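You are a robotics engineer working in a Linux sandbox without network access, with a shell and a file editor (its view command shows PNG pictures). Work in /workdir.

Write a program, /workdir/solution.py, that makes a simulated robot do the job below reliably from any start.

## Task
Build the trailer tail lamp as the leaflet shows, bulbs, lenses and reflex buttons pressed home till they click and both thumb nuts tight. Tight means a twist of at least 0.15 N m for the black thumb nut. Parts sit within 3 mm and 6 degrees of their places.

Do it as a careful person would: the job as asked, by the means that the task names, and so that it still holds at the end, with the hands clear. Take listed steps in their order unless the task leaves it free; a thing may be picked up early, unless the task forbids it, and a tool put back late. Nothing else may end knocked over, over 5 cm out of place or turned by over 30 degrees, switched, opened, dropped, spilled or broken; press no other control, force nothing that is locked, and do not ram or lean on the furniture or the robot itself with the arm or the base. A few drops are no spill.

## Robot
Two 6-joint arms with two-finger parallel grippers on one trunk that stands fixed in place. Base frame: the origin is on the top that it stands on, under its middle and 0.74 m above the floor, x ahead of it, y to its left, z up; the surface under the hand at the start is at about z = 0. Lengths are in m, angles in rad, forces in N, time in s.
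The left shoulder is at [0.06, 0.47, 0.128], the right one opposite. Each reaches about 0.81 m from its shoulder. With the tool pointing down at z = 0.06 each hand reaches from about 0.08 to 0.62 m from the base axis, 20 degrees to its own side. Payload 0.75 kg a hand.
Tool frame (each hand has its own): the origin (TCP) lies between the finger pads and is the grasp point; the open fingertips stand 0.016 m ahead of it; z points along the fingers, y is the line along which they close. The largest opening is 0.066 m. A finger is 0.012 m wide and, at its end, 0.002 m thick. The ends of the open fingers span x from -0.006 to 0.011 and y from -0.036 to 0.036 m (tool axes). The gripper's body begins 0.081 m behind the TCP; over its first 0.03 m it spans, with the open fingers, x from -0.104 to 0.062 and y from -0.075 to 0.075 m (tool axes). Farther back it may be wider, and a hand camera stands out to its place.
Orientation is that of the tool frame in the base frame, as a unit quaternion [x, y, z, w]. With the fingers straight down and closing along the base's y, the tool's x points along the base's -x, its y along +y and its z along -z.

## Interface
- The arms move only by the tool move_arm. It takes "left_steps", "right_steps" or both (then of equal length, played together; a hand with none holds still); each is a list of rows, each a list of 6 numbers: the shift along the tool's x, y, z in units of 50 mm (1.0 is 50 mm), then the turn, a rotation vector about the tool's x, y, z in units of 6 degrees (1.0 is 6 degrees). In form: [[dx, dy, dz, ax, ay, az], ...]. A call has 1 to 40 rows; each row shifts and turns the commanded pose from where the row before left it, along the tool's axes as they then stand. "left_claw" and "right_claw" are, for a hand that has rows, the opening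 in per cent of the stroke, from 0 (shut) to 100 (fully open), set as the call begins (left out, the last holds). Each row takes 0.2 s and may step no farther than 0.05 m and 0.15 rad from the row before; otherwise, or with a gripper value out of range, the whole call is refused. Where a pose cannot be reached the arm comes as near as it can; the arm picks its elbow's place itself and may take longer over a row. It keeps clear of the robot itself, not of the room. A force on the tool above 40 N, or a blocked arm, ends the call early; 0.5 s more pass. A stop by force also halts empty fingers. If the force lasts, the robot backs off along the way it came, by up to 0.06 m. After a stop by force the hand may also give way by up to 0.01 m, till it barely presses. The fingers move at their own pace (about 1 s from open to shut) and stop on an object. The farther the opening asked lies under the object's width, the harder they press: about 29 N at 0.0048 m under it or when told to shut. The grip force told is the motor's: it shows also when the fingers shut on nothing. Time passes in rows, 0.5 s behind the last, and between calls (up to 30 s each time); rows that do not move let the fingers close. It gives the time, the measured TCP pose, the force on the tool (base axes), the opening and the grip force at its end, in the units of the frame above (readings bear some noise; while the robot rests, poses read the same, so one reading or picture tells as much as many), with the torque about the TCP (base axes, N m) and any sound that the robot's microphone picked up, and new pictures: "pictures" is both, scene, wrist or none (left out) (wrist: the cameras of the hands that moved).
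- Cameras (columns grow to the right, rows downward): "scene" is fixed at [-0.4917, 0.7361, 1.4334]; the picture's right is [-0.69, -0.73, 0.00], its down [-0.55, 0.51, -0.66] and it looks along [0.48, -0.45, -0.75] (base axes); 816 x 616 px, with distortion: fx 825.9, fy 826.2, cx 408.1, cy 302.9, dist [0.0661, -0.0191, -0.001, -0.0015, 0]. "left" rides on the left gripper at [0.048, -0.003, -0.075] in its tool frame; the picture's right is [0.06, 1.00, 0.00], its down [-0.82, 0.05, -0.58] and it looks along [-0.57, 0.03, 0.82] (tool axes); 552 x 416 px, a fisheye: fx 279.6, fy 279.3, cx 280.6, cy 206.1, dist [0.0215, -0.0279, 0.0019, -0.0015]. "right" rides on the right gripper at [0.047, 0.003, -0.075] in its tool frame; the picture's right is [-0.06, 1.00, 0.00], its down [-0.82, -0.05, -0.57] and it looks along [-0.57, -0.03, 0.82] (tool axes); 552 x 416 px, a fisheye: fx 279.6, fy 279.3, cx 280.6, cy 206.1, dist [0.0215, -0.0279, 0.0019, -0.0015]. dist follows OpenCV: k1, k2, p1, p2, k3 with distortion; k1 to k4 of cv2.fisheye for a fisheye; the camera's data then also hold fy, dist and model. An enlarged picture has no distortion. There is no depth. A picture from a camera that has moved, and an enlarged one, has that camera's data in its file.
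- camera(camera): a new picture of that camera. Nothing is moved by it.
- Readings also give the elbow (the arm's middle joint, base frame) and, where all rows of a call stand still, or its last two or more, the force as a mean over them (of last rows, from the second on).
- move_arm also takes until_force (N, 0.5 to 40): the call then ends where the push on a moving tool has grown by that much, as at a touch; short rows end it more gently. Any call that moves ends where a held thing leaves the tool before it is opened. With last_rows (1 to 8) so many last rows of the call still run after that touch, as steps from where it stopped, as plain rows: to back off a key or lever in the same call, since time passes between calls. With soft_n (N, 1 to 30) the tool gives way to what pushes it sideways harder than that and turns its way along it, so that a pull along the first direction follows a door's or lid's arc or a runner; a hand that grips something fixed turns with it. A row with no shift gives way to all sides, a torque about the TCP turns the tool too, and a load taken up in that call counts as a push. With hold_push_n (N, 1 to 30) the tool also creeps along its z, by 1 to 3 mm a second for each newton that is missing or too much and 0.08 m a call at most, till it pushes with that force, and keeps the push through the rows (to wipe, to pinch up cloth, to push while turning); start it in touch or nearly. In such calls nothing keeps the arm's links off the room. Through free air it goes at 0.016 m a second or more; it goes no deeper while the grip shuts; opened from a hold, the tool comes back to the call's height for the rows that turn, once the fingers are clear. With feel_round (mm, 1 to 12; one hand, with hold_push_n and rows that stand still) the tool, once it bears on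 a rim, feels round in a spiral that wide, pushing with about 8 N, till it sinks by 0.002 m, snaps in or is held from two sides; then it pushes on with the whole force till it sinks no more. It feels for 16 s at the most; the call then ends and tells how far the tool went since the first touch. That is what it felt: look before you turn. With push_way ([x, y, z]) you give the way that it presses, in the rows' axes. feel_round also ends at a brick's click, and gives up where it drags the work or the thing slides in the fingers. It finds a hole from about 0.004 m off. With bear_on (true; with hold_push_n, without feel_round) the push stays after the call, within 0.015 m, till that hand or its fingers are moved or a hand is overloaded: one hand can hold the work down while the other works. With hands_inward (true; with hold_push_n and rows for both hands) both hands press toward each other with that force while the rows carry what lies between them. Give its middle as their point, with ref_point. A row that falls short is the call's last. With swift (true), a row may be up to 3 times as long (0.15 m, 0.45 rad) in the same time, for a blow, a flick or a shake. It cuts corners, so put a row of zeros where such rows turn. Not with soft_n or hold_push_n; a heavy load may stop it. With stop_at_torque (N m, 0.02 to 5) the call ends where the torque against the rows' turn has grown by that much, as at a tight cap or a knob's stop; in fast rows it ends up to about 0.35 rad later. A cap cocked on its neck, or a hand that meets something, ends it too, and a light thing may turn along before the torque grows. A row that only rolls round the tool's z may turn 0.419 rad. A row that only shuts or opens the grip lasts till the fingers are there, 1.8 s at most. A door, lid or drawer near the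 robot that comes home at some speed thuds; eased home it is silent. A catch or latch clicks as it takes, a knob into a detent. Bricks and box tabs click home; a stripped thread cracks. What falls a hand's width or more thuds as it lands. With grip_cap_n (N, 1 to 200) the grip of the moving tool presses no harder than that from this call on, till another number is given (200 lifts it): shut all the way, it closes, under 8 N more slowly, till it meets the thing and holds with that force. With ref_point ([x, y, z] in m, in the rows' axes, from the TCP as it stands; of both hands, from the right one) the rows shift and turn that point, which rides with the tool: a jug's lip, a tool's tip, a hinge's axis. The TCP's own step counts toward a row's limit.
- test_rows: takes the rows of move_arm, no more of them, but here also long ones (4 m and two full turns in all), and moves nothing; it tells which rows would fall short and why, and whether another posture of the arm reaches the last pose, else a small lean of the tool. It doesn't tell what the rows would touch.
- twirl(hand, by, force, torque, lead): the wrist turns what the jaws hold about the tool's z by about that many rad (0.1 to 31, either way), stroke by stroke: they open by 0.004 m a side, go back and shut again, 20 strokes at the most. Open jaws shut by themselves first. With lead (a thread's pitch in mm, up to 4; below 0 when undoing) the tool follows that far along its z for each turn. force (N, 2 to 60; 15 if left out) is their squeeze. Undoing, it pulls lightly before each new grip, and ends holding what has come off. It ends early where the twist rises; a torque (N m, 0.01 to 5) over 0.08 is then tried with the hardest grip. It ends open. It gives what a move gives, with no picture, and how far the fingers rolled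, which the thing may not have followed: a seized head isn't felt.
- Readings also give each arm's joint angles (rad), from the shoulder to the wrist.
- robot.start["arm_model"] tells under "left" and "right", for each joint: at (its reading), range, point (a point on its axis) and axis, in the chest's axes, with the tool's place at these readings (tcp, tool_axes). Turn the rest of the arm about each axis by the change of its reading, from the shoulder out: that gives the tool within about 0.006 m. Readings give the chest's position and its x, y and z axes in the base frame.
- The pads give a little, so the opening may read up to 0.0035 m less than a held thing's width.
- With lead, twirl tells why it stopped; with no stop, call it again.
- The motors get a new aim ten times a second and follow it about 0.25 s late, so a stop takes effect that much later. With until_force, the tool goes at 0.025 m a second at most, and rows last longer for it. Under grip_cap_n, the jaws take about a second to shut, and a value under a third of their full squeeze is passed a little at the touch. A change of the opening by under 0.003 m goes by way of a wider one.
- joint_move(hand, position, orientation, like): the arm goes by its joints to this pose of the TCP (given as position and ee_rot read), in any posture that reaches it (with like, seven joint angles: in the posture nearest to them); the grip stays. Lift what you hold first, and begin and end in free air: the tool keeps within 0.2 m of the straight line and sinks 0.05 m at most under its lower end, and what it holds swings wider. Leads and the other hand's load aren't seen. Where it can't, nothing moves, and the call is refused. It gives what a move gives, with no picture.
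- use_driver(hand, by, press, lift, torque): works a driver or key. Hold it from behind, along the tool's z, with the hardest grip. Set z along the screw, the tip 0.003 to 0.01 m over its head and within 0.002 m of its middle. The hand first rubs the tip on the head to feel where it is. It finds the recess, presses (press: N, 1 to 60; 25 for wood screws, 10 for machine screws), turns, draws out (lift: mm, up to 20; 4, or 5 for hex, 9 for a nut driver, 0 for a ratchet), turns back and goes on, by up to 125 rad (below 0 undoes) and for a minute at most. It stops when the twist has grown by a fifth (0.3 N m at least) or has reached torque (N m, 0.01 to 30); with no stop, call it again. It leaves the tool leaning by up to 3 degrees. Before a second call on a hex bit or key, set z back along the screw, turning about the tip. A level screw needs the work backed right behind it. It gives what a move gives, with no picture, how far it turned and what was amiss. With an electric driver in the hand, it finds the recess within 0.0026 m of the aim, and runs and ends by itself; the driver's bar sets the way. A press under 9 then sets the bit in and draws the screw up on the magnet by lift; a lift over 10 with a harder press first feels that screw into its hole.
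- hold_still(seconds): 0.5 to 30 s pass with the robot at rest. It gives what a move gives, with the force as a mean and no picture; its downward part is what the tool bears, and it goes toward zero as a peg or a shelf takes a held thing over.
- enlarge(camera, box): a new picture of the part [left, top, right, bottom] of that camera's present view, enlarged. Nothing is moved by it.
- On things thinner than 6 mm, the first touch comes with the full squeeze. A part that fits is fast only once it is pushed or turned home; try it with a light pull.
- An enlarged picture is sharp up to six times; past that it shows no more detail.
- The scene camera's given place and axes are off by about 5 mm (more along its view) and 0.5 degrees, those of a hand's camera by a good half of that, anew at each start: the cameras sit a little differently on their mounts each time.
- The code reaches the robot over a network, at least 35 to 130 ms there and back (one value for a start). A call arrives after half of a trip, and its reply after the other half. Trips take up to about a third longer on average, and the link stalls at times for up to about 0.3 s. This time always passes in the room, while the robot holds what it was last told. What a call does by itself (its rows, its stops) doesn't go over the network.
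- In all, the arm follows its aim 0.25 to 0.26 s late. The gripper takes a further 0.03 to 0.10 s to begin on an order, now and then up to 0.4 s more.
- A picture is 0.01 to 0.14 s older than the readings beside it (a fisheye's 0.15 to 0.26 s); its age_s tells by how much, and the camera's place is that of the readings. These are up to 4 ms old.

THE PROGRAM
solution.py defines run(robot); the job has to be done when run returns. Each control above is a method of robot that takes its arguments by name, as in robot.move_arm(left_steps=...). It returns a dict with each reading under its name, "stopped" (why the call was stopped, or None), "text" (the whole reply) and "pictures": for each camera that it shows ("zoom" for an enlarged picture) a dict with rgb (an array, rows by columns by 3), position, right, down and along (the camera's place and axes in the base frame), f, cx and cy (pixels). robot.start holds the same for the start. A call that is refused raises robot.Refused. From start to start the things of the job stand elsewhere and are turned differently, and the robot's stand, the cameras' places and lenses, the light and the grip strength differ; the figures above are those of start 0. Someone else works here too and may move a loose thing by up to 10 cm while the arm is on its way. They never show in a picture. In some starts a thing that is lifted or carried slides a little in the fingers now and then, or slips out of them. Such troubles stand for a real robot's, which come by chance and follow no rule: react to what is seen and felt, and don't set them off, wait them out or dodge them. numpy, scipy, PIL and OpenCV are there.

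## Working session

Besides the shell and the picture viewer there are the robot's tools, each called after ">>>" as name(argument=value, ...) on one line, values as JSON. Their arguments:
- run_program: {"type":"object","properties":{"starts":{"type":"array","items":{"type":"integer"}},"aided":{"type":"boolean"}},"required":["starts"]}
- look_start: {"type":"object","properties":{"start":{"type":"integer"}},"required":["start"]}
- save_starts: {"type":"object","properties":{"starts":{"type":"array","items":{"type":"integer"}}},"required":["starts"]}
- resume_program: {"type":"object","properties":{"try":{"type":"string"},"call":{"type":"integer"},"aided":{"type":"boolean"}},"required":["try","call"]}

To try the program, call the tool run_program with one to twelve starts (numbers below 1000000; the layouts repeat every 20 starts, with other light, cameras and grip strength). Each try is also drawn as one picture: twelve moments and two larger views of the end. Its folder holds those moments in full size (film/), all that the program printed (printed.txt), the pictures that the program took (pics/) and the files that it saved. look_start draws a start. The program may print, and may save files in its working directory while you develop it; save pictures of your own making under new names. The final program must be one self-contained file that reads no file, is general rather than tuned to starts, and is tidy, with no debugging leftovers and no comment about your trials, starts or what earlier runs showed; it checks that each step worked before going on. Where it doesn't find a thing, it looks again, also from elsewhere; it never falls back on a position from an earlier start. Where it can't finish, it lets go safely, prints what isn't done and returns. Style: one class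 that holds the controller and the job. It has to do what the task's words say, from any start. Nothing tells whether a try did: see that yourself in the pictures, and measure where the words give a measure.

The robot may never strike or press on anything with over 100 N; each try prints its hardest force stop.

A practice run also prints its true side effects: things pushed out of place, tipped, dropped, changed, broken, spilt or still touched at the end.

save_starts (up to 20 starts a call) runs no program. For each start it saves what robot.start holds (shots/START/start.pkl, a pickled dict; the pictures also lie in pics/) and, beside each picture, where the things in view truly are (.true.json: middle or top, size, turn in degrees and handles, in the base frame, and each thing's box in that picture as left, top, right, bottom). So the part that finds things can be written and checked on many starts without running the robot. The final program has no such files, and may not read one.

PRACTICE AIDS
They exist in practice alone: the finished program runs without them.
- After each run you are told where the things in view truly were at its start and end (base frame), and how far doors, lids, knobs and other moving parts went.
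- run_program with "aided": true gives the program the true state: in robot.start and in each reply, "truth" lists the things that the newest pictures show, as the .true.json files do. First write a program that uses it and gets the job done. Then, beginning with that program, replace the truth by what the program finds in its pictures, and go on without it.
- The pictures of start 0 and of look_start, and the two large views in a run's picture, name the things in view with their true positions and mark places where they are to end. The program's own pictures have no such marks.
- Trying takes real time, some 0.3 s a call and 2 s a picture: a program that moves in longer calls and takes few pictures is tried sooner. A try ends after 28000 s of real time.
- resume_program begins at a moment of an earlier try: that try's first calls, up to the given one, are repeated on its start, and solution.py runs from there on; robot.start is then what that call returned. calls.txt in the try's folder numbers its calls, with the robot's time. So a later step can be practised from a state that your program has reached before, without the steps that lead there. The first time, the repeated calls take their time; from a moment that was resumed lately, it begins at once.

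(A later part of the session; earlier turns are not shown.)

```bash
cd /workdir; cat src/10_head.py src/60_world.py
```

```text
"""Builds the trailer tail lamp.

Everything is measured with the two hand cameras. The work frame has its origin on the table under
the middle of the lamp housing, x from the labels toward the sockets and z up. A pose is a 4 x 4
matrix; a round part's pose has its origin in the middle of its foot and z along its axis.

The arms first calibrate themselves against the housing and survey the table. Then, step by step,
a part is measured from close by, taken up, measured again in the fingers and put home, if need be
by way of a place on the table. A part that is lost is searched for, and its step is done again.

A "thing" is a record of a part: its kind, colour, pose and the score of its last measurement, and,
once it is in the lamp, its slot (kind, name of the place) and whether that slot is done.
"""
import itertools
from types import SimpleNamespace as Record

import cv2
import numpy as np
from scipy.spatial.transform import Rotation

UP = np.array([0.0, 0.0, 1.0])
JOINTS = [0, 1, 3, 4, 5, 6]  # the third of the seven readings is no joint
# How far each joint trails its aim, in rad; the shoulder's figures are for each metre of reach.
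SAG = np.array([0.0002, -0.051, -0.006, 0.0, -0.001, 0.0])
FRICTION = np.array([0.0028, 0.041, 0.008, 0.001, 0.0045, 0.002])
OPEN, TRAVEL = 0.066, 0.14  # the widest gap of the fingers, and the height at which the hands travel
STROKE, SHORT_STROKE = 1.2, 0.75  # how far the fingers turn a loose thumb nut and a snug one, in rad
HARDEST, LIGHTEST = 200, 7  # limits for the grip, in N; the first is no limit at all
TIGHT = 0.15  # the least twist of a tight thumb nut, in N m
FREE_TURN = 34.5  # how far a thumb nut turns from the stud's tip till it is nearly down, in rad
WIDTHS = (0.003, 0.002, 0.0014, 0.001, 0.0007, 0.0007)  # how far to look for an edge, round by round

# The job board and the housing on it, as (x from, x to, half length in y, top).
BOARD = (-0.190, 0.140, 0.400, 0.009)
APRON = (-0.062, 0.062, 0.140, 0.0177)
BLOCK = (-0.008, 0.056, 0.135, 0.033)
SOCKETS = {"orange": (0.024, 0.072), "red": (0.024, 0.0), "white": (0.024, -0.072)}
STUDS = {"left": (0.024, 0.120), "right": (0.024, -0.120)}
SEATS = {"left": (-0.040, 0.116), "right": (-0.040, -0.116)}

# The leaflet's steps in their order. Each kind of part is held across its width, at the height
# "hold" over its foot. Its foot passes the first narrow place at "entry" and comes to rest at "home".
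STEPS = {
    "bowl": Record(places=SOCKETS, width=0.036, hold=0.0155, entry=0.0477, home=0.0330, clicks=False),
    "bulb": Record(places=SOCKETS, width=0.019, hold=0.0280, entry=0.0477, home=0.0334, clicks=True),
    "lens": Record(places=SOCKETS, width=0.048, hold=0.0230, entry=0.0530, home=0.0335, clicks=True),
    "bezel": Record(places={"middle": (0.024, 0.0)}, width=0.060, hold=0.0035, entry=0.0765, home=0.0372,
                    clicks=False),
    "nut": Record(places=STUDS, width=0.0256, hold=0.0095, entry=0.0550, home=0.0470, clicks=False),
    "button": Record(places=SEATS, width=0.034, hold=0.0120, entry=0.0240, home=0.0185, clicks=True)}

LEAFLET = (0.165, 0.210, 0.577)  # its foot's x, half its width, and how far it leans back per metre
CUPS = [(-0.0757, 0.229, 0.010), (-0.0757, 0.300, 0.010),
        (0.0, 0.204, 0.0125), (0.0, 0.270, 0.0125), (0.0, 0.335, 0.0125)]

# A round part's section in mm, as corners (radius, height, paint of the face that begins there).
# A corner draws a line where the paint changes. "tint" is the part's own colour.
SECTIONS = {
    "bowl": [(11.2, 0.0, "foot"), (17.8, 0.0, "foot"), (18.0, 20.0, "rim"), (16.9, 20.0, "mirror"),
             (11.2, 1.3, "mirror")],
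    "bulb": [(0.0, 0.0, "metal"), (5.9, 0.0, "metal"), (7.5, 1.6, "metal"), (7.5, 14.1, "tint"),
             (9.55, 14.1, "tint"), (9.55, 20.2, "yellow"), (9.55, 22.7, "tint"), (9.55, 27.2, "yellow"),
             (9.55, 29.7, "tint"), (9.55, 34.1, "tint"), (7.5, 37.2, "tint"), (0.0, 37.2, "tint")],
    "lens": [(0.0, 0.0, "tint"), (26.9, 0.0, "tint"), (26.9, 4.6, "tint"), (24.2, 4.6, "tint"),
             (23.9, 36.6, "tint"), (21.7, 41.6, "tint"), (12.6, 43.8, "tint"), (0.0, 43.9, "tint")],
    "nut": [(3.1, 0.0, "black"), (6.8, 0.0, "black"), (6.8, 6.3, "black"), (12.8, 6.3, "black"),
            (12.8, 14.0, "black"), (11.4, 15.5, "black"), (4.1, 15.5, "black"), (3.1, 14.5, "hole")],
    "button": [(0.0, 0.0, "black"), (6.5, 0.0, "black"), (6.5, 7.1, "black"), (17.0, 7.1, "black"),
               (17.0, 16.0, "black"), (15.6, 17.5, "tint"), (11.0, 18.7, "tint"), (0.0, 19.0, "tint")]}
SORTS = {("bowl", None): 3, ("nut", "black"): 2, ("button", "red"): 2,
         **{(kind, colour): 1 for kind in ("bulb", "lens") for colour in SOCKETS}}

# The hand in the tool frame, in mm: a finger's sections as (z, x from, x to, y from, y to) beyond
# half the opening, and the boxes of the hand's body as (x from, x to, half width, z from, z to).
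FINGER = [(16, -2, 9, 0, 2), (-20, -15, 19, 3, 19), (-50, -26, 30, 6, 28), (-75, -20, 22, 8, 28)]
BODY = [(-34, 24, 78, -100, -75), (40, 62, 12, -92, -74), (-110, -65, 27, -135, -96), (-119, -110, 27, -125, -110)]

# The robot's trunk in the base frame, as drums (x, y, radius, top): its foot, and a pole that leans back.
TRUNK = [(0.0, 0.0, 0.055, 0.09), (-0.025, 0.0, 0.05, 0.3)]

# Where the left hand stops to survey its half of the table: x, y, z and yaw in degrees.
SURVEY = [(0.0, 0.08, 0.15, -45), (0.0, 0.11, 0.135, -100), (0.0, 0.06, 0.12, 20), (-0.14, 0.08, 0.17, 0),
          (-0.16, 0.17, 0.17, -110), (-0.14, 0.30, 0.17, 0), (-0.04, 0.36, 0.17, 0), (-0.04, 0.20, 0.17, 0),
          (0.09, 0.10, 0.17, 0), (0.08, 0.33, 0.17, 0), (0.19, 0.31, 0.17, 0), (0.0, 0.36, 0.16, -90)]
# By how much that round is shifted each time that it is made again in search of a part.
DETOURS = [(-0.03, 0.0, 0.01), (0.0, 0.03, 0.015), (-0.05, -0.03, 0.02), (-0.02, -0.02, 0.005),
           (-0.06, 0.02, 0.01), (0.01, -0.03, 0.0)]

CELL, CORNER, CELLS = 0.002, np.array([-0.30, -0.62]), (340, 620)  # the grid of the maps

COLOURS = {"grey": (125, 135, 150), "black": (45, 45, 50), "wood": (185, 160, 120),
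           "mat": (75, 110, 90), "red": (190, 40, 45), "orange": (215, 125, 35),
           "white": (215, 215, 215), "hole": (15, 15, 15)}

    # ------------------------------------------------------------------ maps of the table

    @staticmethod
    def block(x0, x1, y0, y1, top, foot=0.0):
        return np.array(list(itertools.product((x0, x1), (y0, y1), (foot, top))))

    def drum(self, x, y, radius, top, foot=0.0):
        return np.vstack([self.circle(radius, z, 20) for z in (foot, top)]) + (x, y, 0.0)

    def solids(self, thing):
        """A thing as a few clouds of points, each standing for its convex hull."""
        if thing.kind == "housing":
            clouds = [self.block(x0, x1, -half, half, top) for x0, x1, half, top in (APRON, BLOCK)]
            clouds += [self.drum(*place, *size) for place in SOCKETS.values()
                       for size in ((0.021, 0.039), (0.0103, 0.048))]
            clouds += [self.drum(*place, 0.003, 0.055) for place in STUDS.values()]
            clouds += [self.drum(*place, 0.0101, 0.024) for place in SEATS.values()]
        elif thing.kind == "bezel":
            clouds = [self.drum(0.0, y, 0.030, 0.004) for y in (-0.072, 0.0, 0.072)]
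            clouds += [self.block(-0.0125, 0.0125, y, y + 0.038, 0.004) for y in np.arange(-0.133, 0.1, 0.038)]
        else:
            clouds = [self.shapes[thing.kind].points]
        return [self.apply(thing.pose, cloud) for cloud in clouds]

    def relief(self, things, board=BOARD[3]):
        """A map of the heights of the table with its fixtures and these things."""
        clouds = [self.drum(*cup, 0.021) for cup in CUPS]
        clouds += [self.block(-0.147, -0.103, y - 0.005, y + 0.005, 0.021) for y in (-0.036, 0.036)]
        clouds += [self.apply(self.stand(self.arms[0]), self.drum(*drum)) for drum in TRUNK]
        clouds += [self.drum(*self.shoulder(arm)[:2] - (0.06, 0.0), 0.11, 0.15) for arm in self.arms]
        clouds += [cloud for thing in [self.housing] + things for cloud in self.solids(thing)]
        layers = [(board, self.block(BOARD[0], BOARD[1], -BOARD[2], BOARD[2], 0.0))]
        for cloud in clouds:
            levels = np.arange(cloud[:, 2].max(), cloud[:, 2].min(), -0.006)[:9]
            layers += [(level, cloud[cloud[:, 2] > level - 0.0061]) for level in levels]
        relief = np.zeros(CELLS, np.float32)
        for level, cloud in sorted(layers, key=lambda layer: layer[0]):
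            hull = cv2.convexHull(np.round((cloud[:, :2] - CORNER) / CELL).astype(np.int32)[:, ::-1].copy())
            cv2.fillConvexPoly(relief, hull, float(level))
        x, y, _ = np.moveaxis(self.apply(np.linalg.inv(self.leaflet.pose), self.grid(0.0)), -1, 0)
        leaflet = np.minimum(x / LEAFLET[2] + 0.008, 0.27) * (x > 0) * (np.abs(y) < LEAFLET[1] + 0.005)
        return np.maximum(relief, leaflet, dtype="f")

    @staticmethod
    def grid(height):
        """The points of the work frame that the cells of a map stand for."""
        x, y = (corner + CELL * np.arange(count) for corner, count in zip(CORNER, CELLS))
        return np.stack(np.broadcast_arrays(x[:, None], y, height), -1)

    @staticmethod
    def height(relief, points):
        cells = np.clip(np.round((points[..., :2] - CORNER) / CELL).astype(int), 0, np.subtract(CELLS, 1))
        return relief[cells[..., 0], cells[..., 1]]

    @staticmethod
    def widened(relief, margin):
        """A map in which each cell has the greatest value within a margin."""
        size = 2 * round(margin / CELL) + 1
        return cv2.dilate(relief, cv2.getStructuringElement(cv2.MORPH_ELLIPSE, (size, size)))

    def clutter(self, things):
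        """A map of the heights of all that is known to show edges: things, lettering, the board's rim."""
        board = (self.height(self.relief([]), self.grid(0.0)) > 0.005).astype(np.float32)
        plain = self.relief(things, 0.0)
        rim = (self.widened(board, 0.002) + self.widened(-board, 0.002)) * 0.011
        x, y, _ = np.moveaxis(self.grid(0.0), -1, 0)
        lettering = 0.011 * (x > -0.188) * (x < -0.168) * (np.abs(y) < 0.05)
        return self.widened(np.maximum(np.maximum(plain, rim), lettering, dtype="f"), 0.002)

    def chart(self, views, clutter):
        """Maps of how red, orange, white, black and rich in edges the table is, beside the clutter."""
        level, sums, total = 0.022, 0.0, 1e-9
        grid = self.grid(level)
        for view in views:
            eye, hidden = view.camera[:3, 3], np.zeros(CELLS, bool)
            for z in np.r_[0.002:0.06:0.004, 0.06:eye[2] - 0.02:0.012]:
                scale = (eye[2] - z) / (eye[2] - level)
                shift = (eye[:2] - CORNER) / CELL * (1 - scale)
                warp = np.array([(scale, 0.0, shift[1]), (0.0, scale, shift[0])])
                hidden |= cv2.warpAffine(clutter, warp, CELLS[::-1], flags=cv2.WARP_INVERSE_MAP) > z
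            tones = 25 * np.sqrt(view.image + 16)
            slope = np.sqrt(sum(cv2.Sobel(tones, -1, k, 1 - k) ** 2 for k in (0, 1)).sum(axis=2)) / 8
            layers = np.dstack(list(self.tints(view.image).values()) + [np.clip(slope / 6 - 0.7, 0, 1)])
            pixels = self.project(view, grid)
            free = self.sample(cv2.erode(view.free, np.ones((5, 5))), pixels) > 0.99
            weight = free * ((eye[2] - level) / np.linalg.norm(grid - eye, axis=2)) ** 8
            sums = sums + (weight * ~hidden)[..., None] * self.sample(cv2.GaussianBlur(layers, (0, 0), 0.8), pixels)
            total = total + weight * np.where(hidden, 0.2, 1.0)
        maps = (sums / (total[..., None] + 0.005)).astype(np.float32)
        return dict(zip(("red", "orange", "white", "black", "edges"), np.moveaxis(maps, -1, 0)))

    def best_views(self, views, point, count):
        """The views that show the surroundings of a point best."""
        def worth(view):
            ring = np.vstack([self.circle(0.02, z, 8) for z in (-0.01, 0.015)]) + point
            way = view.camera[:3, 3] - point
            return self.sample(view.free, self.project(view, ring)[None]).mean() ** 3 * way[2] / (way @ way) ** 1.5
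        ranked = sorted(views, key=worth, reverse=True)
        return [view for view in ranked[:count] if worth(view) >= 0.2 * worth(ranked[0])]

    def find_parts(self, views, clutter):
        """Adds the round parts that these views plainly show, and returns the doubtful places."""
        maps, leads, doubtful = self.chart(views, clutter), [], []
        for name, plan in maps.items():
            plan = maps[name] = cv2.GaussianBlur(plan, (0, 0), 4.5 if name == "edges" else 3.0)
            tops = (plan == self.widened(plan, 0.016)) & (plan > (0.35 if name == "edges" else 0.2))
            tops &= self.within_reach(self.grid(0.0))
            leads += zip(plan[tops] + (name != "edges"), self.grid(0.02)[tops])
        for _, point in sorted(leads, key=lambda lead: -lead[0])[:40]:
            if any(self.covers(thing, point) for thing in self.things) or any(
                    np.linalg.norm(point - other) < 0.008 for other, _ in doubtful):
                continue
            near = point + np.vstack([self.circle(radius, 0.0, 8) for radius in (0.005, 0.018)])
            likely = [(kind, colour) for kind, colour in SORTS
                      if colour is None or self.height(maps[colour], near).max() > 0.04]
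            thing = self.identify(point, self.best_views(views, point, 3), likely, 0.014, 4)
            if thing.score < (0.5 if (thing.kind, thing.colour) in self.missing() else 0.68):
                doubtful.append((point, thing))
            elif not any(self.covers(other, self.middle_of(thing)) for other in self.things):
                self.things.append(thing)
        return sorted((thing for _, thing in doubtful), key=lambda thing: -thing.score)

    def find_on_housing(self, views):
        """The places on the housing where a missing part may have fallen, the likeliest first."""
        sorts, guesses = [sort for sort in self.missing() if sort in SORTS], []
        for x, y in itertools.product(np.linspace(-0.06, 0.06, 5), np.linspace(-0.14, 0.14, 11) if sorts else []):
            point = self.apply(self.housing.pose, (x, y, 0.035))
            guess = self.identify(point, self.best_views(views, point, 3), sorts, 0.014, 3)
            if not any(self.covers(thing, self.middle_of(guess)) for thing in self.things):
                guesses.append(guess)
        return sorted(guesses, key=lambda guess: -guess.score)

    def within_reach(self, points):
        """Whether these points lie on the part of the table that the arms can work on."""
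        x, y, _ = np.moveaxis(self.apply(np.linalg.inv(self.stand(self.arms[0])), points), -1, 0)
        distance = np.hypot(x - 0.06, np.abs(y) - 0.47)
        return (x > 0.06) & (np.abs(y) < 0.58) & (points[..., 0] < 0.32) & (distance > 0.15) & (distance < 0.68)

    def covers(self, thing, point):
        """Whether a point lies over or under a round part, or right beside it."""
        return thing.kind in SECTIONS and (np.linalg.norm((point - self.middle_of(thing))[:2])
                                           < self.shapes[thing.kind].section[:, 0].max() + 0.009)

    def find_bezel(self, views):
        """The bezel, wherever these views show it, or None."""
        clutter = self.clutter([thing for thing in self.things if thing.slot and thing.kind == "lens"])
        edges, best = self.chart(views, clutter)["edges"], (0.0, None)
        points = self.bezel_outline(UP)[0]
        for yaw in np.radians(np.arange(-90, 90, 3)):
            rotation, template = self.turn(yaw * UP), np.zeros((141, 141), np.float32)
            template[tuple((np.round(points @ rotation.T / CELL).astype(int)[:, :2] + 70).T)] = 1.0
            scores = cv2.filter2D(edges, -1, template - cv2.GaussianBlur(template, (0, 0), 3.0))
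            _, score, _, (column, row) = cv2.minMaxLoc(scores)
            if score > best[0]:
                best = score, self.pose(rotation, self.grid(0.0)[row, column])
        if best[1] is None:
            return None
        views = self.best_views(views, best[1][:3, 3], 4)
        prior = self.prior([0.01] * 3, [0.1] * 3)
        fits = [self.fit(Record(kind="bezel", colour=None, slot=None, pose=self.shifted(best[1], z * UP)),
                         views, (0.006, 0.004, 0.003, 0.002, 0.001, 0.001), prior) for z in (0.009, 0.021, 0.037)]
        thing = max(fits, key=lambda fit: fit.score)
        return thing if thing.score > 0.5 else None
```

```bash
cd /workdir; cat src/70_job.py
```

```text
    # ------------------------------------------------------------------ getting to know the work

    def find_housing(self, arm):
        """Ties the arm to the work frame by a first good picture of the housing."""
        places = [(0.27, 0.03), (0.35, 0.05), (0.2, 0.1), (0.27, 0.2), (0.42, 0.15)]
        places = [(x, y * self.side(arm), 0.21) for x, y in places]
        if self.other(arm).sightings:
            places.insert(0, self.apply(np.linalg.inv(self.stand(self.other(arm))), (0.0, 0.0, 0.19)))
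        self.park(self.other(arm))
        for place in places:
            arm.base = np.eye(4)
            self.calibrate(arm)
            self.swing(arm, [self.reachable(arm, self.downward(place, 0.0), 0.575)], OPEN)
            view = self.look(arm)
            score, housing = self.spot_housing(view)
            if score > 0.25:
                arm.base = np.linalg.inv(housing)
                view.camera = arm.base @ view.camera
                self.calibrate(arm)
                if self.sight_housing(view):
                    return view
        raise RuntimeError("the housing is not to be seen")

    def tour(self, arm, shift=(0.0, 0.0, 0.0)):
        """Yields whole pictures of the arm's half of the table."""
        side, relief = self.side(arm), self.widened(self.relief([]), 0.004)
        for x, y, z, yaw in SURVEY:
            tool = self.reachable(arm, self.downward(np.add((x, y * side, z), shift), np.radians(yaw) * side), 0.575)
            if self.can_reach(arm, tool) and self.is_clear(tool, relief, 0.0):
                self.travel(arm, tool, OPEN)
                yield self.look(arm)

    def get_bearings(self):
        """Calibrates each arm against the housing while it surveys the table, and takes stock."""
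        views = []
        for arm in self.arms:
            self.sync(arm)
        for arm in self.arms:
            views.append(self.find_housing(arm))
            sighted = False
            for view in self.tour(arm):
                self.sight_housing(view)
                views.append(view)
                if not sighted and abs(view.camera[1, 3]) > 0.15:
                    sighted = self.sight_fingers(self.look(arm, self.apply(self.tool_at(arm), 0.005 * UP), 0.043))
        for view in views:
            view.camera = self.tool_at(view.arm, view.q) @ self.mount_of(view.arm)
        self.fit(self.leaflet, views, (0.03, 0.02, 0.015, 0.01, 0.005, 0.003, 0.002),
                 self.prior((0.01, 0.02, 0.0002), (1e-4, 1e-4, 0.04)))
        self.take_stock(views)
        self.search()

    def missing(self):
        """The sorts of which fewer are known than the lamp needs."""
        known = [(thing.kind, thing.colour) for thing in self.things]
        return [sort for sort, count in {**SORTS, ("bezel", None): 1}.items() if known.count(sort) < count]

    def take_stock(self, views, thorough=False):
        """Adds what these views show; while a part is missing, doubtful places get a closer look."""
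        if ("bezel", None) in self.missing():
            self.things += filter(None, [self.find_bezel(views)])
        for view in views:
            self.blank_out(view, [thing for thing in self.things if thing.slot])
        clutter = self.relief(self.things, 0.0) if thorough else self.clutter(self.things)
        guesses = self.find_parts(views, clutter)[:8 if thorough else 4]
        for guess in (self.find_on_housing(views)[:4] if thorough else []) + guesses:
            sorts, point = [sort for sort in self.missing() if sort in SORTS], self.middle_of(guess)
            if sorts and not any(self.covers(thing, point) for thing in self.things):
                thing = self.inspect(self.nearest_arm(point), point, sorts, 0.014)
                if thing and not any(self.covers(other, self.middle_of(thing)) for other in self.things):
                    self.things.append(thing)

    def nearest_arm(self, point):
        return min(self.arms, key=lambda arm: np.linalg.norm(point - self.shoulder(arm)))

    def outlooks(self, arm, point, back, turns):
        """For each turn from the arm's heading that is clear: a pose from which to look at a point."""
        way, relief, found = point - self.shoulder(arm), self.widened(self.relief(self.things), 0.02), {}
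        for turn in turns:
            yaw = np.arctan2(way[1], way[0]) + turn
            place = (point[0] - back * np.cos(yaw), point[1] - back * np.sin(yaw), TRAVEL)
            tool = self.reachable(arm, self.downward(place, yaw), 0.575)
            if self.is_clear(tool, relief, 0.02) and self.can_reach(arm, tool):
                found[turn] = tool
        return found

    def views_of(self, arm, point, radius):
        """Two pictures of a point from different sides; enlarged ones if a radius is given."""
        tools = {}
        for back in (0.06, 0.09, 0.03, 0.12):
            if len(tools) < 2:
                tools = {**self.outlooks(arm, point, back, np.arange(-2.1, 2.2, 0.7)), **tools}
        turns = min(itertools.combinations(sorted(tools), 2), default=tools,
                    key=lambda pair: 3 * abs(pair[1] - pair[0] - 1.4) + abs(sum(pair)))
        views = []
        for turn in turns:
            self.travel(arm, tools[turn], OPEN)
            views.append(self.look(arm, point, radius) if radius else self.look(arm))
        return views

    def inspect(self, arm, point, sorts, spread, expected=None):
        """The part of one of these sorts that a close look shows near a point, or None."""
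        views = self.views_of(arm, point, 0.045)
        if not views:
            return expected
        thing = self.identify(point, views, sorts, spread, 8)
        if expected and np.linalg.norm(self.middle_of(thing) - point) < 0.004:
            thing.score = max(thing.score, (thing.score + expected.score) / 2)
        return thing if thing.score > 0.58 else None

    def measure(self, thing):
        """Measures a loose part anew from close by, or forgets it. Tells whether it is still there."""
        arm = self.nearest_arm(thing.pose[:3, 3])
        if thing.kind == "bezel":
            views = self.views_of(arm, thing.pose[:3, 3], None)
            self.fit(thing, views, (0.004, 0.002, 0.001, 0.001), self.prior([0.004] * 3, [0.03] * 3))
            found = thing if thing.score > 0.5 else None
        else:
            found = self.inspect(arm, self.middle_of(thing), [(thing.kind, thing.colour)], 0.012, thing)
        if found:
            thing.pose, thing.score = found.pose, found.score
        else:
            self.forget(thing)
        return bool(found)

    def forget(self, thing):
        """Strikes a thing that is no longer where it was from the list."""
        self.things = [other for other in self.things if other is not thing]
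        self.whereabouts[thing.kind, thing.colour] = self.middle_of(thing)

    def search(self):
        """Looks for missing parts: round the places where they were last, then all over the table."""
        while self.whereabouts:
            sort, point = self.whereabouts.popitem()
            if sort in self.missing():
                point, views = point * (1, 1, 0), []
                arm = self.nearest_arm(point)
                for back, turns in ((0.09, (-1.2, 0.0, 1.2)), (0.0, (0.6, -0.6)), (-0.06, (0.0,))):
                    for tool in self.outlooks(arm, point, back, turns).values():
                        self.travel(arm, self.shifted(tool, 0.025 * UP), OPEN)
                        views.append(self.look(arm))
                if views:
                    self.take_stock(views)
        for thorough in (False, True, True):
            if self.missing() and self.detours:
                shift = self.detours.pop(0)
                self.take_stock([view for arm in self.arms for view in self.tour(arm, shift)], thorough)

    def vantages(self, arm, tool):
        """Poses near one over the housing, first those from which it is best measured past the hand."""
        view = Record(**{**vars(arm.lens), "opening": self.opening(arm),
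                         "camera": self.tool_at(arm) @ self.mount_of(arm)})
        self.mask_fingers(view)
        self.blank_out(view, filter(None, [arm.held]))
        free, ranked = view.free, []
        seated = [thing for thing in self.things if thing.slot]
        relief = self.widened(self.relief([thing for thing in self.things if thing is not arm.held]), 0.02)
        for x, y in itertools.product((-0.09, -0.05, -0.01, 0.03), (-0.06, 0.0, 0.06)):
            shift = tool[:3, :3] @ (x, y, 0.0) * (1, 1, 0) + (TRAVEL - tool[2, 3]) * UP
            vantage = self.reachable(arm, self.shifted(tool, shift))
            if not (self.is_clear(vantage, relief, 0.015) and self.can_reach(arm, vantage)):
                continue
            view.camera, view.free = vantage @ self.mount_of(arm), free
            self.blank_out(view, seated)
            outline = self.outline_of("housing", self.housing.pose, view.camera[:3, 3])
            seen = self.sample(view.free, self.project(view, outline.points)[None])[0] > 0.99
            points, normals = outline.points[seen], np.cross(outline.tangents[seen], UP)
            slopes = np.c_[normals[:, :2], np.cross(points - tool[:3, 3], normals)[:, 2] / 0.1]
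            slopes *= 0.18 / np.linalg.norm(points - view.camera[:3, 3], axis=1, keepdims=True)
            blur = np.trace(np.linalg.inv(slopes.T @ slopes + 0.1 * np.eye(3)))
            ranked.append((blur + 2.0 * np.linalg.norm((vantage - tool)[:2, 3]), vantage))
        return [vantage for _, vantage in sorted(ranked, key=lambda entry: entry[0])]

    def sight_lamp(self, arm, tool):
        """Measures where the housing stands, from near a pose over it; the housing is loose."""
        for attempt, vantage in enumerate(self.vantages(arm, tool)[:4]):
            self.travel(arm, self.shifted(vantage, 0.02 * attempt * UP))
            view = self.look(arm)
            self.blank_out(view, filter(None, [arm.held]))
            first = self.housing.pose if attempt < 2 else self.spot_housing(view)[1]
            self.blank_out(view, [thing for thing in self.things if attempt < 2])
            level = self.pose(self.turn(np.arctan2(first[1, 0], first[0, 0]) * UP), first[:3, 3] * (1, 1, 0))
            reaches = (0.012, 0.008) * (attempt > 0) + (0.005, 0.003, 0.002, 0.001, 0.001)
            housing = self.fit(Record(kind="housing", pose=level), [view], reaches,
                               self.prior((0.005, 0.005, 0.0005), (0.001, 0.001, 0.04)))
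            if housing.score > 0.6:
                for thing in self.things:
                    if thing.slot:
                        thing.pose = housing.pose @ np.linalg.inv(self.housing.pose) @ thing.pose
                self.housing = housing
                return
        raise RuntimeError("the housing is not to be seen")
```

```bash
cd /workdir; cat src/80_act.py src/90_tail.py
```

```text
    # ------------------------------------------------------------------ handling parts

    def lower(self, arm, tool, heights, way=UP):
        """Glides toward a pose by these stages, unless it is held up. Returns the height it is left at."""
        for height in heights:
            self.glide(arm, self.shifted(tool, height * way))
            left = self.difference(self.tool_at(arm), tool)[:3] @ way
            if left - height > 0.0042 and height < 0.03:
                break
        return left

    def check_hold(self, arm):
        """Makes sure that a part that the arm carries is still between its fingers."""
        thing = arm.held
        if thing:
            thing.pose = self.tool_at(arm) @ arm.grip
            if self.opening(arm) < 0.4 * STEPS[thing.kind].width:
                arm.held = None
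                self.forget(thing)
                raise RuntimeError(f"the {thing.kind} has slipped out of the fingers")

    def check_grip(self, arm):
        """Measures how a held part lies between the fingers."""
        self.settle()
        self.check_hold(arm)
        thing, tool = arm.held, self.tool_at(arm)
        view = self.look_at(arm, thing, 0.015 + 0.7 * STEPS[thing.kind].width)
        turns = (0.01, 0.05, 0.03) if thing.kind == "bezel" else (0.01, 0.1, 0.01)
        prior = self.prior((0.002, 0.0003, 0.002), turns, tool[:3, :3])
        fits = [self.fit(self.twin(thing, slide * tool[:3, 2]), [view], WIDTHS, prior)
                for slide in (0.0, 0.004, -0.004, 0.008)]
        if max(fit.edges for fit in fits) < 0.55:
            angles = np.arange(-0.3, 0.31, 0.04) if thing.kind == "bezel" else (-0.5, -0.25, 0.25, 0.5)
            fits += [self.fit(self.twin(thing, 0.0, angle * axis), [view], WIDTHS, prior)
                     for angle in angles for axis in (tool[:3, 1], thing.pose[:3, 2])]
        best = max(fits, key=lambda fit: fit.edges + 0.03 * (fit is fits[0]))
        if best.edges > 0.55:
            thing.pose, arm.grip = best.pose, np.linalg.inv(tool) @ best.pose

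    def check_seat(self, arm, thing):
        """Tells whether a part that the hand has just left is seen to be home."""
        view = self.look_at(arm, thing, 0.04)
        self.blank_out(view, [other for other in self.things if other.kind == "lens" and other is not thing])
        prior = self.prior((0.001, 0.001, 0.003), [0.06] * 3)
        fits = [self.fit(self.twin(thing, rise * UP), [view], WIDTHS, prior) for rise in (0.0, 0.007, 0.014)]
        best = max(fits, key=lambda fit: fit.edges + 0.05 * (fit is fits[0]))
        return best.edges > 0.3 and abs(best.pose[2, 3] - thing.pose[2, 3]) < 0.005 and best.pose[2, 2] > 0.985

    def pick(self, move):
        """Takes a part up, after a last look from just above it."""
        arm, thing, step = move.arm, move.thing, STEPS[move.thing.kind]
        way = self.unit(UP - move.pick[2, 1] * move.pick[:3, 1])
        self.travel(arm, self.shifted(move.pick, 0.07 * way), self.gap_for(thing.kind))
        self.lower(arm, move.pick, (0.047, 0.037), way)
        grip = np.linalg.inv(move.pick) @ thing.pose
        self.fit(thing, [self.look_at(arm, thing, 0.04)], WIDTHS, self.prior((0.002, 0.002, 0.0007), [0.015] * 3))
        if thing.edges < 0.45:
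            self.forget(thing)
            raise RuntimeError(f"the {thing.kind} is no longer where it was")
        tool = thing.pose @ np.linalg.inv(grip)
        height = self.lower(arm, tool, (0.022, 0.009, 0.0), way)
        if height > 0.002:
            height = self.lower(arm, tool, (-0.0005,), way)
        if height < 0.004:
            self.set_fingers(arm, 0.0, 6)
        if abs(self.opening(arm) - step.width + 0.001) > 0.003 or height >= 0.004:
            self.let_go(arm, thing.kind, way)
            raise RuntimeError(f"the fingers have missed the {thing.kind}")
        grip = np.linalg.inv(self.tool_at(arm)) @ thing.pose
        squared = self.turn((np.arcsin(grip[1, 2]) * self.unit(np.cross((0, 1, 0), grip[:3, 2])))) @ grip[:3, :3]
        pads = self.apply(grip, step.hold * UP) * (1, 0, 1)
        arm.held, arm.grip = thing, self.pose(squared, pads - step.hold * squared[:, 2])
        arm.way_back = Record(arm=arm, put=tool, end=thing.pose)
        self.glide(arm, self.shifted(self.tool_at(arm), 0.045 * way), 0.012)
        self.check_hold(arm)

    def let_go(self, arm, kind, way=UP):
        """Takes the load off the hand, opens it and draws it up."""
        self.glide(arm, self.tool_at(arm))
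        self.set_fingers(arm, self.gap_for(kind), 3)
        self.glide(arm, self.shifted(self.tool_at(arm), 0.04 * way), 0.01)
        arm.held, arm.synced = None, False

    def aligned(self, arm, tool, end):
        """The tool pose nearest to this one that brings the held part to an end pose."""
        part = (tool @ arm.grip)[:3, :3]
        across = np.cross(part[:, 2], end[:3, 2])
        part = self.turn(np.arctan2(np.linalg.norm(across), part[:, 2] @ end[:3, 2]) * self.unit(across)) @ part
        if arm.held.kind == "bezel":
            part = end[:3, :3] @ self.turn(np.pi * (part[:, 0] @ end[:3, 0] < 0) * UP)
        return self.pose(part, end[:3, 3]) @ np.linalg.inv(arm.grip)

    def set_down(self, move):
        """Stands or lays the held part on the table."""
        arm, thing = move.arm, move.arm.held
        self.travel(arm, self.shifted(move.put, 0.07 * UP))
        self.check_grip(arm)
        tool = self.aligned(arm, move.put, move.end)
        self.lower(arm, tool, (0.04, 0.02, 0.007, -0.0015))
        self.check_hold(arm)
        self.let_go(arm, thing.kind)

    def drag_bezel(self, bezel):
        """Draws a fallen bezel clear of the lenses, with the shut fingers in its middle hole."""
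        arm, (x, y, z) = self.nearest_arm(bezel.pose[:3, 3]), bezel.pose[:3, 3]
        start, end = (self.downward((at, y, z + 0.0165), -self.side(arm) * np.pi / 2)
                      for at in (x, -0.087 if x < SOCKETS["red"][0] else 0.13))
        self.travel(arm, self.shifted(start, 0.07 * UP), 0.0)
        if self.lower(arm, start, (0.04, 0.02, 0.008, 0.0)) < 0.004:
            self.glide(arm, end, 0.004)
        self.glide(arm, self.shifted(self.tool_at(arm), 0.04 * UP))
        self.forget(bezel)

    def press(self, arm, tool, depths):
        """Pushes down past a pose, deeper and deeper, till a click is heard."""
        for depth in depths:
            if self.clicks > 0 or self.reply[arm.name + "_wrist_force"][2] > 30.0:
                break
            self.glide(arm, self.shifted(tool, -depth * UP), 0.003)

    def push_home(self, thing):
        """Presses a part that sits in its slot with the tips of the shut fingers. Tells whether it clicked."""
        arm, rotation = thing.move.arm, thing.move.put[:3, :3]
        self.sight_lamp(arm, thing.move.put)
        top = self.apply(thing.pose, 2 * self.shapes[thing.kind].middle)
        tips = [rotation @ (x, 0.0, 0.016) for x in (-0.0017, 0.0085)]
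        tool = self.pose(rotation, top - np.mean(tips, axis=0) + abs(tips[0][2] - tips[1][2]) / 2 * UP)
        self.set_fingers(arm, 0.0, 5)
        self.clicks = 0
        self.lower(arm, tool, (0.035, 0.018, 0.008, 0.0))
        self.press(arm, tool, np.arange(0.003, 0.017, 0.0025))
        self.glide(arm, self.shifted(tool, 0.03 * UP))
        return self.clicks > 0

    def insert(self, move):
        """Brings the held part into its slot and home."""
        arm, thing, step = move.arm, move.thing, STEPS[move.thing.kind]
        entry = step.entry - step.home
        above = [height for height in (entry + 0.026, entry + 0.013, entry + 0.004) if height < 0.09 - step.home]
        for aside in np.vstack([np.zeros((2, 3)), self.circle(0.0018, 0.0, 5)]):
            self.sight_lamp(arm, move.put)
            self.check_grip(arm)
            tool = self.shifted(self.aligned(arm, move.put, self.seat(move.slot)), aside)
            if tool[:3, 2] @ move.put[:3, 2] < 0.95 or self.solve(arm, tool) is None:
                raise RuntimeError(f"the {thing.kind} sits badly between the fingers")
            self.glide(arm, self.shifted(tool, (0.092 - step.home) * UP), 0.02)
            self.clicks *= not step.clicks
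            height = self.lower(arm, tool, above + list(np.arange(entry - 0.005, 0.001, -0.006)) + [-0.002])
            self.check_hold(arm)
            if height < np.clip(0.45 * entry, 0.0035, 0.006) or self.clicks > 0:
                break
            self.glide(arm, self.shifted(tool, (entry + 0.025) * UP))
        else:
            raise RuntimeError(f"the {thing.kind} does not go in")
        if step.clicks:
            self.press(arm, tool, (0.004, 0.006, 0.008))
        self.let_go(arm, thing.kind)
        thing.slot, thing.pose, thing.move = move.slot, self.seat(move.slot), move
        thing.done, thing.snug, thing.turned = False, False, 0.0
        seen = self.check_seat(arm, thing)
        if not (self.clicks > 0 or (seen and (not step.clicks or self.push_home(thing)))):
            thing.slot = None
            raise RuntimeError(f"the {thing.kind} has not gone home")
        thing.done, self.clicks = thing.kind != "nut", min(self.clicks, 0)

    # ------------------------------------------------------------------ the thumb nuts

    def rolled(self, tool, angles):
        return [tool @ self.pose(self.turn(angle * UP)) for angle in angles]

    def reach_nut(self, nut, angle, depth=0.0):
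        """Puts open fingers round a nut on its stud, which then lies so far along the tool's x.

        Returns the arm and the pose at which a stroke of this angle begins.
        """
        arm, (x, y) = self.nearest_arm(nut.pose[:3, 3]), STUDS[nut.slot[1]]

        def over_nut():
            yaw = angle / 2 - np.sign(y) * np.pi / 2
            return self.housing.pose @ self.downward((x, y - np.sign(y) * depth, 0.064), yaw)

        self.sight_lamp(arm, over_nut())
        tool = over_nut()
        self.glide(arm, self.shifted(tool, 0.055 * UP), 0.02, self.gap_for("nut"))
        if self.solve(arm, tool) is None or self.lower(arm, tool, (0.035, 0.02, 0.008, 0.0)) > 0.004:
            self.let_go(arm, "nut")
            raise RuntimeError("the fingers do not get round the nut")
        return arm, tool

    def stroke(self, arm, nut, tool, angle, rows, squeeze=HARDEST, push=False):
        """Turns a nut on by a stroke, or till the fingers slip, and takes them back. Returns the twist."""
        if np.abs(self.difference(self.tool_at(arm), tool)[:3]).max() > 0.0022:
            self.glide(arm, tool)
        start = rest = self.resting_aim(arm, self.solve(arm, tool))
        if push:
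            self.set_fingers(arm, 0.0, 3)
            self.glide(arm, self.shifted(tool, -0.0015 * UP))
            start = arm.aim
        forth = np.r_[np.zeros(2 if squeeze == HARDEST else 7), np.linspace(0.0, angle, rows + 1), angle]
        whole = self.play(arm, self.rolled(start, forth), 0.0, grip_cap_n=squeeze)
        twist, gap, width = self.reply[arm.name + "_torque"][2], self.opening(arm), STEPS["nut"].width
        back = self.rolled(rest, np.r_[angle, np.linspace(angle, 0.0, 5)])
        if whole and abs(gap - width) < 0.004 and self.play(arm, back, width + 0.006, grip_cap_n=HARDEST):
            return twist
        self.play(arm, [arm.aim], grip_cap_n=HARDEST)
        self.let_go(arm, "nut")
        if gap < 0.4 * width and not nut.snug:
            self.forget(nut)
        raise RuntimeError("the fingers have lost the nut")

    def run_down(self, nut):
        """Runs a nut down to the bezel, the last way with so light a grip that it clamps nothing yet."""
        arm, tool = self.reach_nut(nut, STROKE)
        while nut.turned < FREE_TURN + 5.0:
            squeeze = HARDEST if nut.turned < FREE_TURN else LIGHTEST
            twist = self.stroke(arm, nut, tool, STROKE, 8, squeeze, push=nut.turned < 2.0)
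            nut.turned += STROKE
            if twist > TIGHT:
                break
        nut.snug = True
        self.let_go(arm, "nut")

    def tighten(self, nut):
        """Turns a nut on between the middles of the pads, with the hardest grip, till they slip on it."""
        arm, tool = self.reach_nut(nut, SHORT_STROKE, 0.0025)
        twists = [0.0] * 4
        while not nut.done and len(twists) < 24:
            twists.append(self.stroke(arm, nut, tool, SHORT_STROKE, 18 if twists[-1] > 0.1 else 9))
            nut.done = min(twists[-4:]) > 0.1 and np.mean(twists[-4:]) > TIGHT + 0.025
        self.let_go(arm, "nut")
        if not nut.done:
            nut.snug, nut.turned = False, 0.0
            raise RuntimeError("the nut does not get tight")

    def fasten(self, nuts):
        """Tightens the nuts in turn, and presses a lens home again if one was heard to come loose."""
        for nut in sorted(nuts, key=lambda nut: self.nearest_arm(nut.pose[:3, 3]).parked):
            self.tighten(nut)
        if self.clicks < 0:
            any(self.push_home(thing) for thing in self.things if thing.kind == "lens")
            self.clicks = 0

    # ------------------------------------------------------------------ the job

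    def open_slots(self):
        """The slots that are not done yet, in the leaflet's order."""
        done = [thing.slot for thing in self.things if thing.slot and thing.done]
        return [(kind, name) for kind, step in STEPS.items() for name in step.places if (kind, name) not in done]

    def next_move(self, slots):
        """The best move toward filling one of these slots."""
        pairs = [(thing, slot) for thing in self.things for slot in slots if thing.kind == slot[0] and not thing.slot
                 and (thing.colour == slot[1] or thing.kind not in ("bulb", "lens"))]
        pairs.sort(key=lambda pair: (min(self.direct_move(*pair).cost, 10.0),
                                     np.linalg.norm(pair[0].pose[:3, 3] - self.seat(pair[1])[:3, 3])))
        for thing, slot in pairs:
            if not self.measure(thing):
                raise RuntimeError(f"the {thing.kind} is no longer where it was")
            move = self.plan(thing, slot)
            if move:
                return move
            if thing.kind == "bezel":
                self.drag_bezel(thing)
        for thing in [thing for thing in self.things if not thing.slot and thing.score < 0.7]:
            self.measure(thing)
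        raise RuntimeError(f"no {slots[0][0]} can be taken")

    def advance(self):
        """Does the next thing that the job needs."""
        kind = self.open_slots()[0][0]
        slots = [slot for slot in self.open_slots() if slot[0] == kind]
        begun = [thing for thing in self.things if thing.slot in slots]
        for thing in begun:
            if kind != "nut":
                thing.slot = None
            elif not thing.snug:
                return self.run_down(thing)
        slots = [slot for slot in slots if slot not in [thing.slot for thing in begun]]
        if not slots:
            return self.fasten(begun)
        if self.whereabouts or kind in dict(self.missing()):
            self.search()
        move = self.next_move(slots)
        for action, tool in ((self.pick, move.pick), (self.insert if move.slot else self.set_down, move.put)):
            try:
                action(move)
            except RuntimeError:
                move.arm.mishaps.append(tool)
                raise

    def empty_hands(self):
        """Puts what a hand still holds back where it was taken."""
        for arm in self.arms:
            if arm.held:
                self.set_down(arm.way_back)

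    def attempt(self, action):
        """Tells whether an action went through; if not, prints what stopped it."""
        try:
            action()
        except (RuntimeError, ValueError, self.robot.Refused) as trouble:
            print(f"Trouble: {trouble}.")
            return False
        return True

    def run(self):
        """Does the job, going over a step again when it fails, and ends with the hands clear."""
        troubles = 0
        if self.attempt(self.get_bearings):
            for _ in range(100):
                if not self.open_slots() or troubles > 20:
                    break
                troubles += not (self.attempt(self.empty_hands) and self.attempt(self.advance))
        self.attempt(self.empty_hands)
        for arm in self.arms:
            if not arm.parked:
                self.attempt(lambda: self.park(arm))
        left = ", ".join(f"{name} {kind}" for kind, name in self.open_slots())
        print(f"Not done: {left}." if left else "The lamp is built.")


def run(robot):
    LampBuilder(robot).run()
```

```bash
cd /workdir; ls runs/040_start90; head -c 3000 runs/040_start90/calls.txt; cat dev/harness.py | head -80; cat exp/w.py; cat mk.sh
```

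```text
calls.txt
film
film.png
pics
printed.txt
solution.py
1 0.8 s joint_move
2 1.6 s joint_move
3 4.3 s move_arm
4 5.1 s joint_move
5 6.5 s move_arm
6 7.6 s hold_still
7 7.6 s camera
8 10.1 s move_arm
9 11.1 s hold_still
10 11.2 s camera
11 11.3 s enlarge
12 13.9 s move_arm
13 15.0 s hold_still
14 15.0 s camera
15 19.3 s move_arm
16 20.3 s hold_still
17 20.4 s camera
18 22.2 s move_arm
19 23.3 s hold_still
20 23.3 s camera
21 27.2 s move_arm
22 28.2 s hold_still
23 28.3 s camera
24 32.4 s move_arm
25 33.5 s hold_still
26 33.6 s camera
27 35.2 s move_arm
28 36.3 s hold_still
29 36.4 s camera
30 38.2 s move_arm
31 39.3 s hold_still
32 39.3 s camera
33 40.6 s move_arm
34 41.6 s hold_still
35 41.7 s camera
36 43.6 s move_arm
37 44.7 s hold_still
38 44.8 s camera
39 46.0 s move_arm
40 47.1 s hold_still
41 47.2 s camera
42 50.6 s move_arm
43 51.6 s hold_still
44 51.7 s camera
45 55.5 s move_arm
46 56.4 s joint_move
47 60.2 s move_arm
48 61.3 s hold_still
49 61.4 s camera
50 63.8 s move_arm
51 64.9 s hold_still
52 64.9 s camera
53 67.6 s move_arm
54 68.7 s hold_still
55 68.7 s camera
56 68.9 s enlarge
57 73.3 s move_arm
58 74.4 s hold_still
59 74.4 s camera
60 76.3 s move_arm
61 77.3 s hold_still
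62 77.4 s camera
63 81.3 s move_arm
64 82.3 s hold_still
65 82.4 s camera
66 86.6 s move_arm
67 87.7 s hold_still
68 87.8 s camera
69 89.4 s move_arm
70 90.4 s hold_still
71 90.5 s camera
72 92.3 s move_arm
73 93.4 s hold_still
74 93.5 s camera
75 95.3 s move_arm
76 96.4 s hold_still
77 96.4 s camera
78 98.7 s move_arm
79 99.7 s hold_still
80 99.8 s camera
81 101.5 s move_arm
82 102.5 s hold_still
83 102.6 s camera
84 106.2 s move_arm
85 107.2 s hold_still
86 107.3 s camera
87 141.1 s move_arm
88 142.1 s hold_still
89 142.2 s enlarge
90 145.2 s move_arm
91 146.3 s hold_still
92 146.3 s enlarge
93 149.6 s move_arm
94 150.7 s hold_still
95 150.8 s enlarge
96 154.2 s move_arm
97 155.2 s hold_still
98 155.3 s enlarge
99 159.1 s move_arm
100 160.1 s hold_still
101 160.2 s enlarge
102 163.4 s move_arm
103 164.4 s hold_still
104 164.5 s enlarge
105 169.9 s move_arm
106 170.7 s joint_move
107 172.5 s move_arm
108 173.5 s hold_still
109 173.6 s enlarge
110 176.8 s move_arm
111 177.8 s hold_still
112 177.9 s enlarge
113 182.5 s move_arm
114 183.6 s hold_still
115 183.6 s camera
116 186.1 s move_arm
117 187.1 s hold_still
118 187.2 s camera
119 191.4 s move_arm
120 192.4 s hold_still
121 192.5 s camera
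122 194.3 s move_arm
123 195.4 s hold_still
124 195.4 s camera
125 199.2 s move_arm
126 200.3 s hold_still
127 200.3 s camera
128 204.3 s move_arm
129 205.4 s hold_still
130 205.5 s camera
131 207.1 s move_arm
132 208.1 s hold_still
133 208.2 s camera
134 210.0 s move_arm
135 211.0 s hold_still
136 211.1 s camera
137 212.6 s move_arm
138 213.6 s hold_still
139 213.7 s camera
140 215.5 s move_arm
141 216.6 s hold_still
142 216.6 s camera
143 218.4 s move_arm
144 219.5 s hold_still
145 219.5 s camera
146 222.9 s move_arm
147 224.0 s hold_still
148 224.1 s camera
149 227.9 s move_arm
150 228.7 s joint_move
151 231.8 s move_arm
152 23import sys,time,pickle,copy,os
import numpy as np, cv2
cv2.setNumThreads(1)
np.set_printoptions(linewidth=200,suppress=True,precision=2)
class Rec:
    "records every call and reply, so that a try can be replayed offline"
    def __init__(s,robot): s.r=robot; s.start=robot.start; s.Refused=robot.Refused; s.calls=[]; s.f=open('calls.pkl','wb'); pickle.dump(robot.start,s.f)
    def __getattr__(s,name):
        def call(**kw):
            try: r=getattr(s.r,name)(**kw)
            except s.Refused as e:
                pickle.dump((name,kw,str(e)),s.f); s.calls.append(name); raise
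            k=dict(r); k['pictures']={a:{**p,'rgb':cv2.imencode('.png',p['rgb'])[1]} for a,p in (r.get('pictures') or {}).items()}
            pickle.dump((name,kw,k),s.f); s.f.flush(); s.calls.append(name); return r
        return call
class Done(BaseException): pass
class Replay:
    class Refused(Exception): pass
    def __init__(s,run,stop=None): s.f=open(run+'/calls.pkl','rb'); s.start=pickle.load(s.f); s.calls=[]; s.stop=stop
    def next(s):
        if s.stop is not None and len(s.calls)>=s.stop: raise Done
        try: n,kw,r=pickle.load(s.f)
        except EOFError: raise Done
        s.calls.append(n)
        if not isinstance(r,str):
            for p in r['pictures'].values(): p['rgb']=cv2.imdecode(p['rgb'],1)
        return n,kw,r
    def __getattr__(s,name):
        def call(**kw):
            n,k,r=s.next()
            if n!=name: print('replay diverged at',len(s.calls),n,name); raise Done
            if isinstance(r,str): raise s.Refused(r)
            return r
        return call
import json
def save(b,tag=''):
    "the builder's state, named by the count of calls so far"
    r=b.robot; n=getattr(b,'n0',0)+len(r.calls); d={k:v for k,v in b.__dict__.items() if k!='robot' and not callable(v)}
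    pickle.dump(d,open(f'ck{n}.pkl','wb')); print('checkpoint',n,tag)
def restore(cls,robot,run,n):
    b=cls.__new__(cls); b.__dict__.update(pickle.load(open(f'/workdir/runs/{run}/ck{n}.pkl','rb'))); b.robot=Rec(robot); b.n0=n; return b
def truth(s=None):
    if s is None: s=os.getcwd()
    if isinstance(s,str): s=int(s.rstrip('/').split('start')[-1].split('_')[0])
    s%=20
    d=json.load(open(f'/workdir/shots/{s}/pics/000_scene.true.json'))['things']
    for c in ('left','right'):
        for t in json.load(open(f'/workdir/shots/{s}/pics/000_{c}.true.json'))['things']:
            if not any(t['centre']==u['centre'] for u in d): d.append(t)
    H=np.array([t['centre'] for t in d if 'housing' in t['name']][0])*[1,1,0]
    for t in d: t['c']=np.array(t['centre'])-H
    return d
def run(robot):
    import tracer; tracer.start(LampBuilder,robot).run()
#!/bin/bash
# mk.sh [experiment.py]: builds dev/lamp.py; with an experiment, solution.py = lamp + experiment
cd /workdir; cat src/*.py > dev/lamp.py
if [ -n "$1" ]; then (echo "import os; os.environ['OPENBLAS_NUM_THREADS']='1'"; cat dev/lamp.py; echo "import sys; sys.path.insert(0,'/workdir/dev')"; echo "from harness import *"; cat $1) > solution.py; fi
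python3 -m py_compile dev/lamp.py solution.py
```

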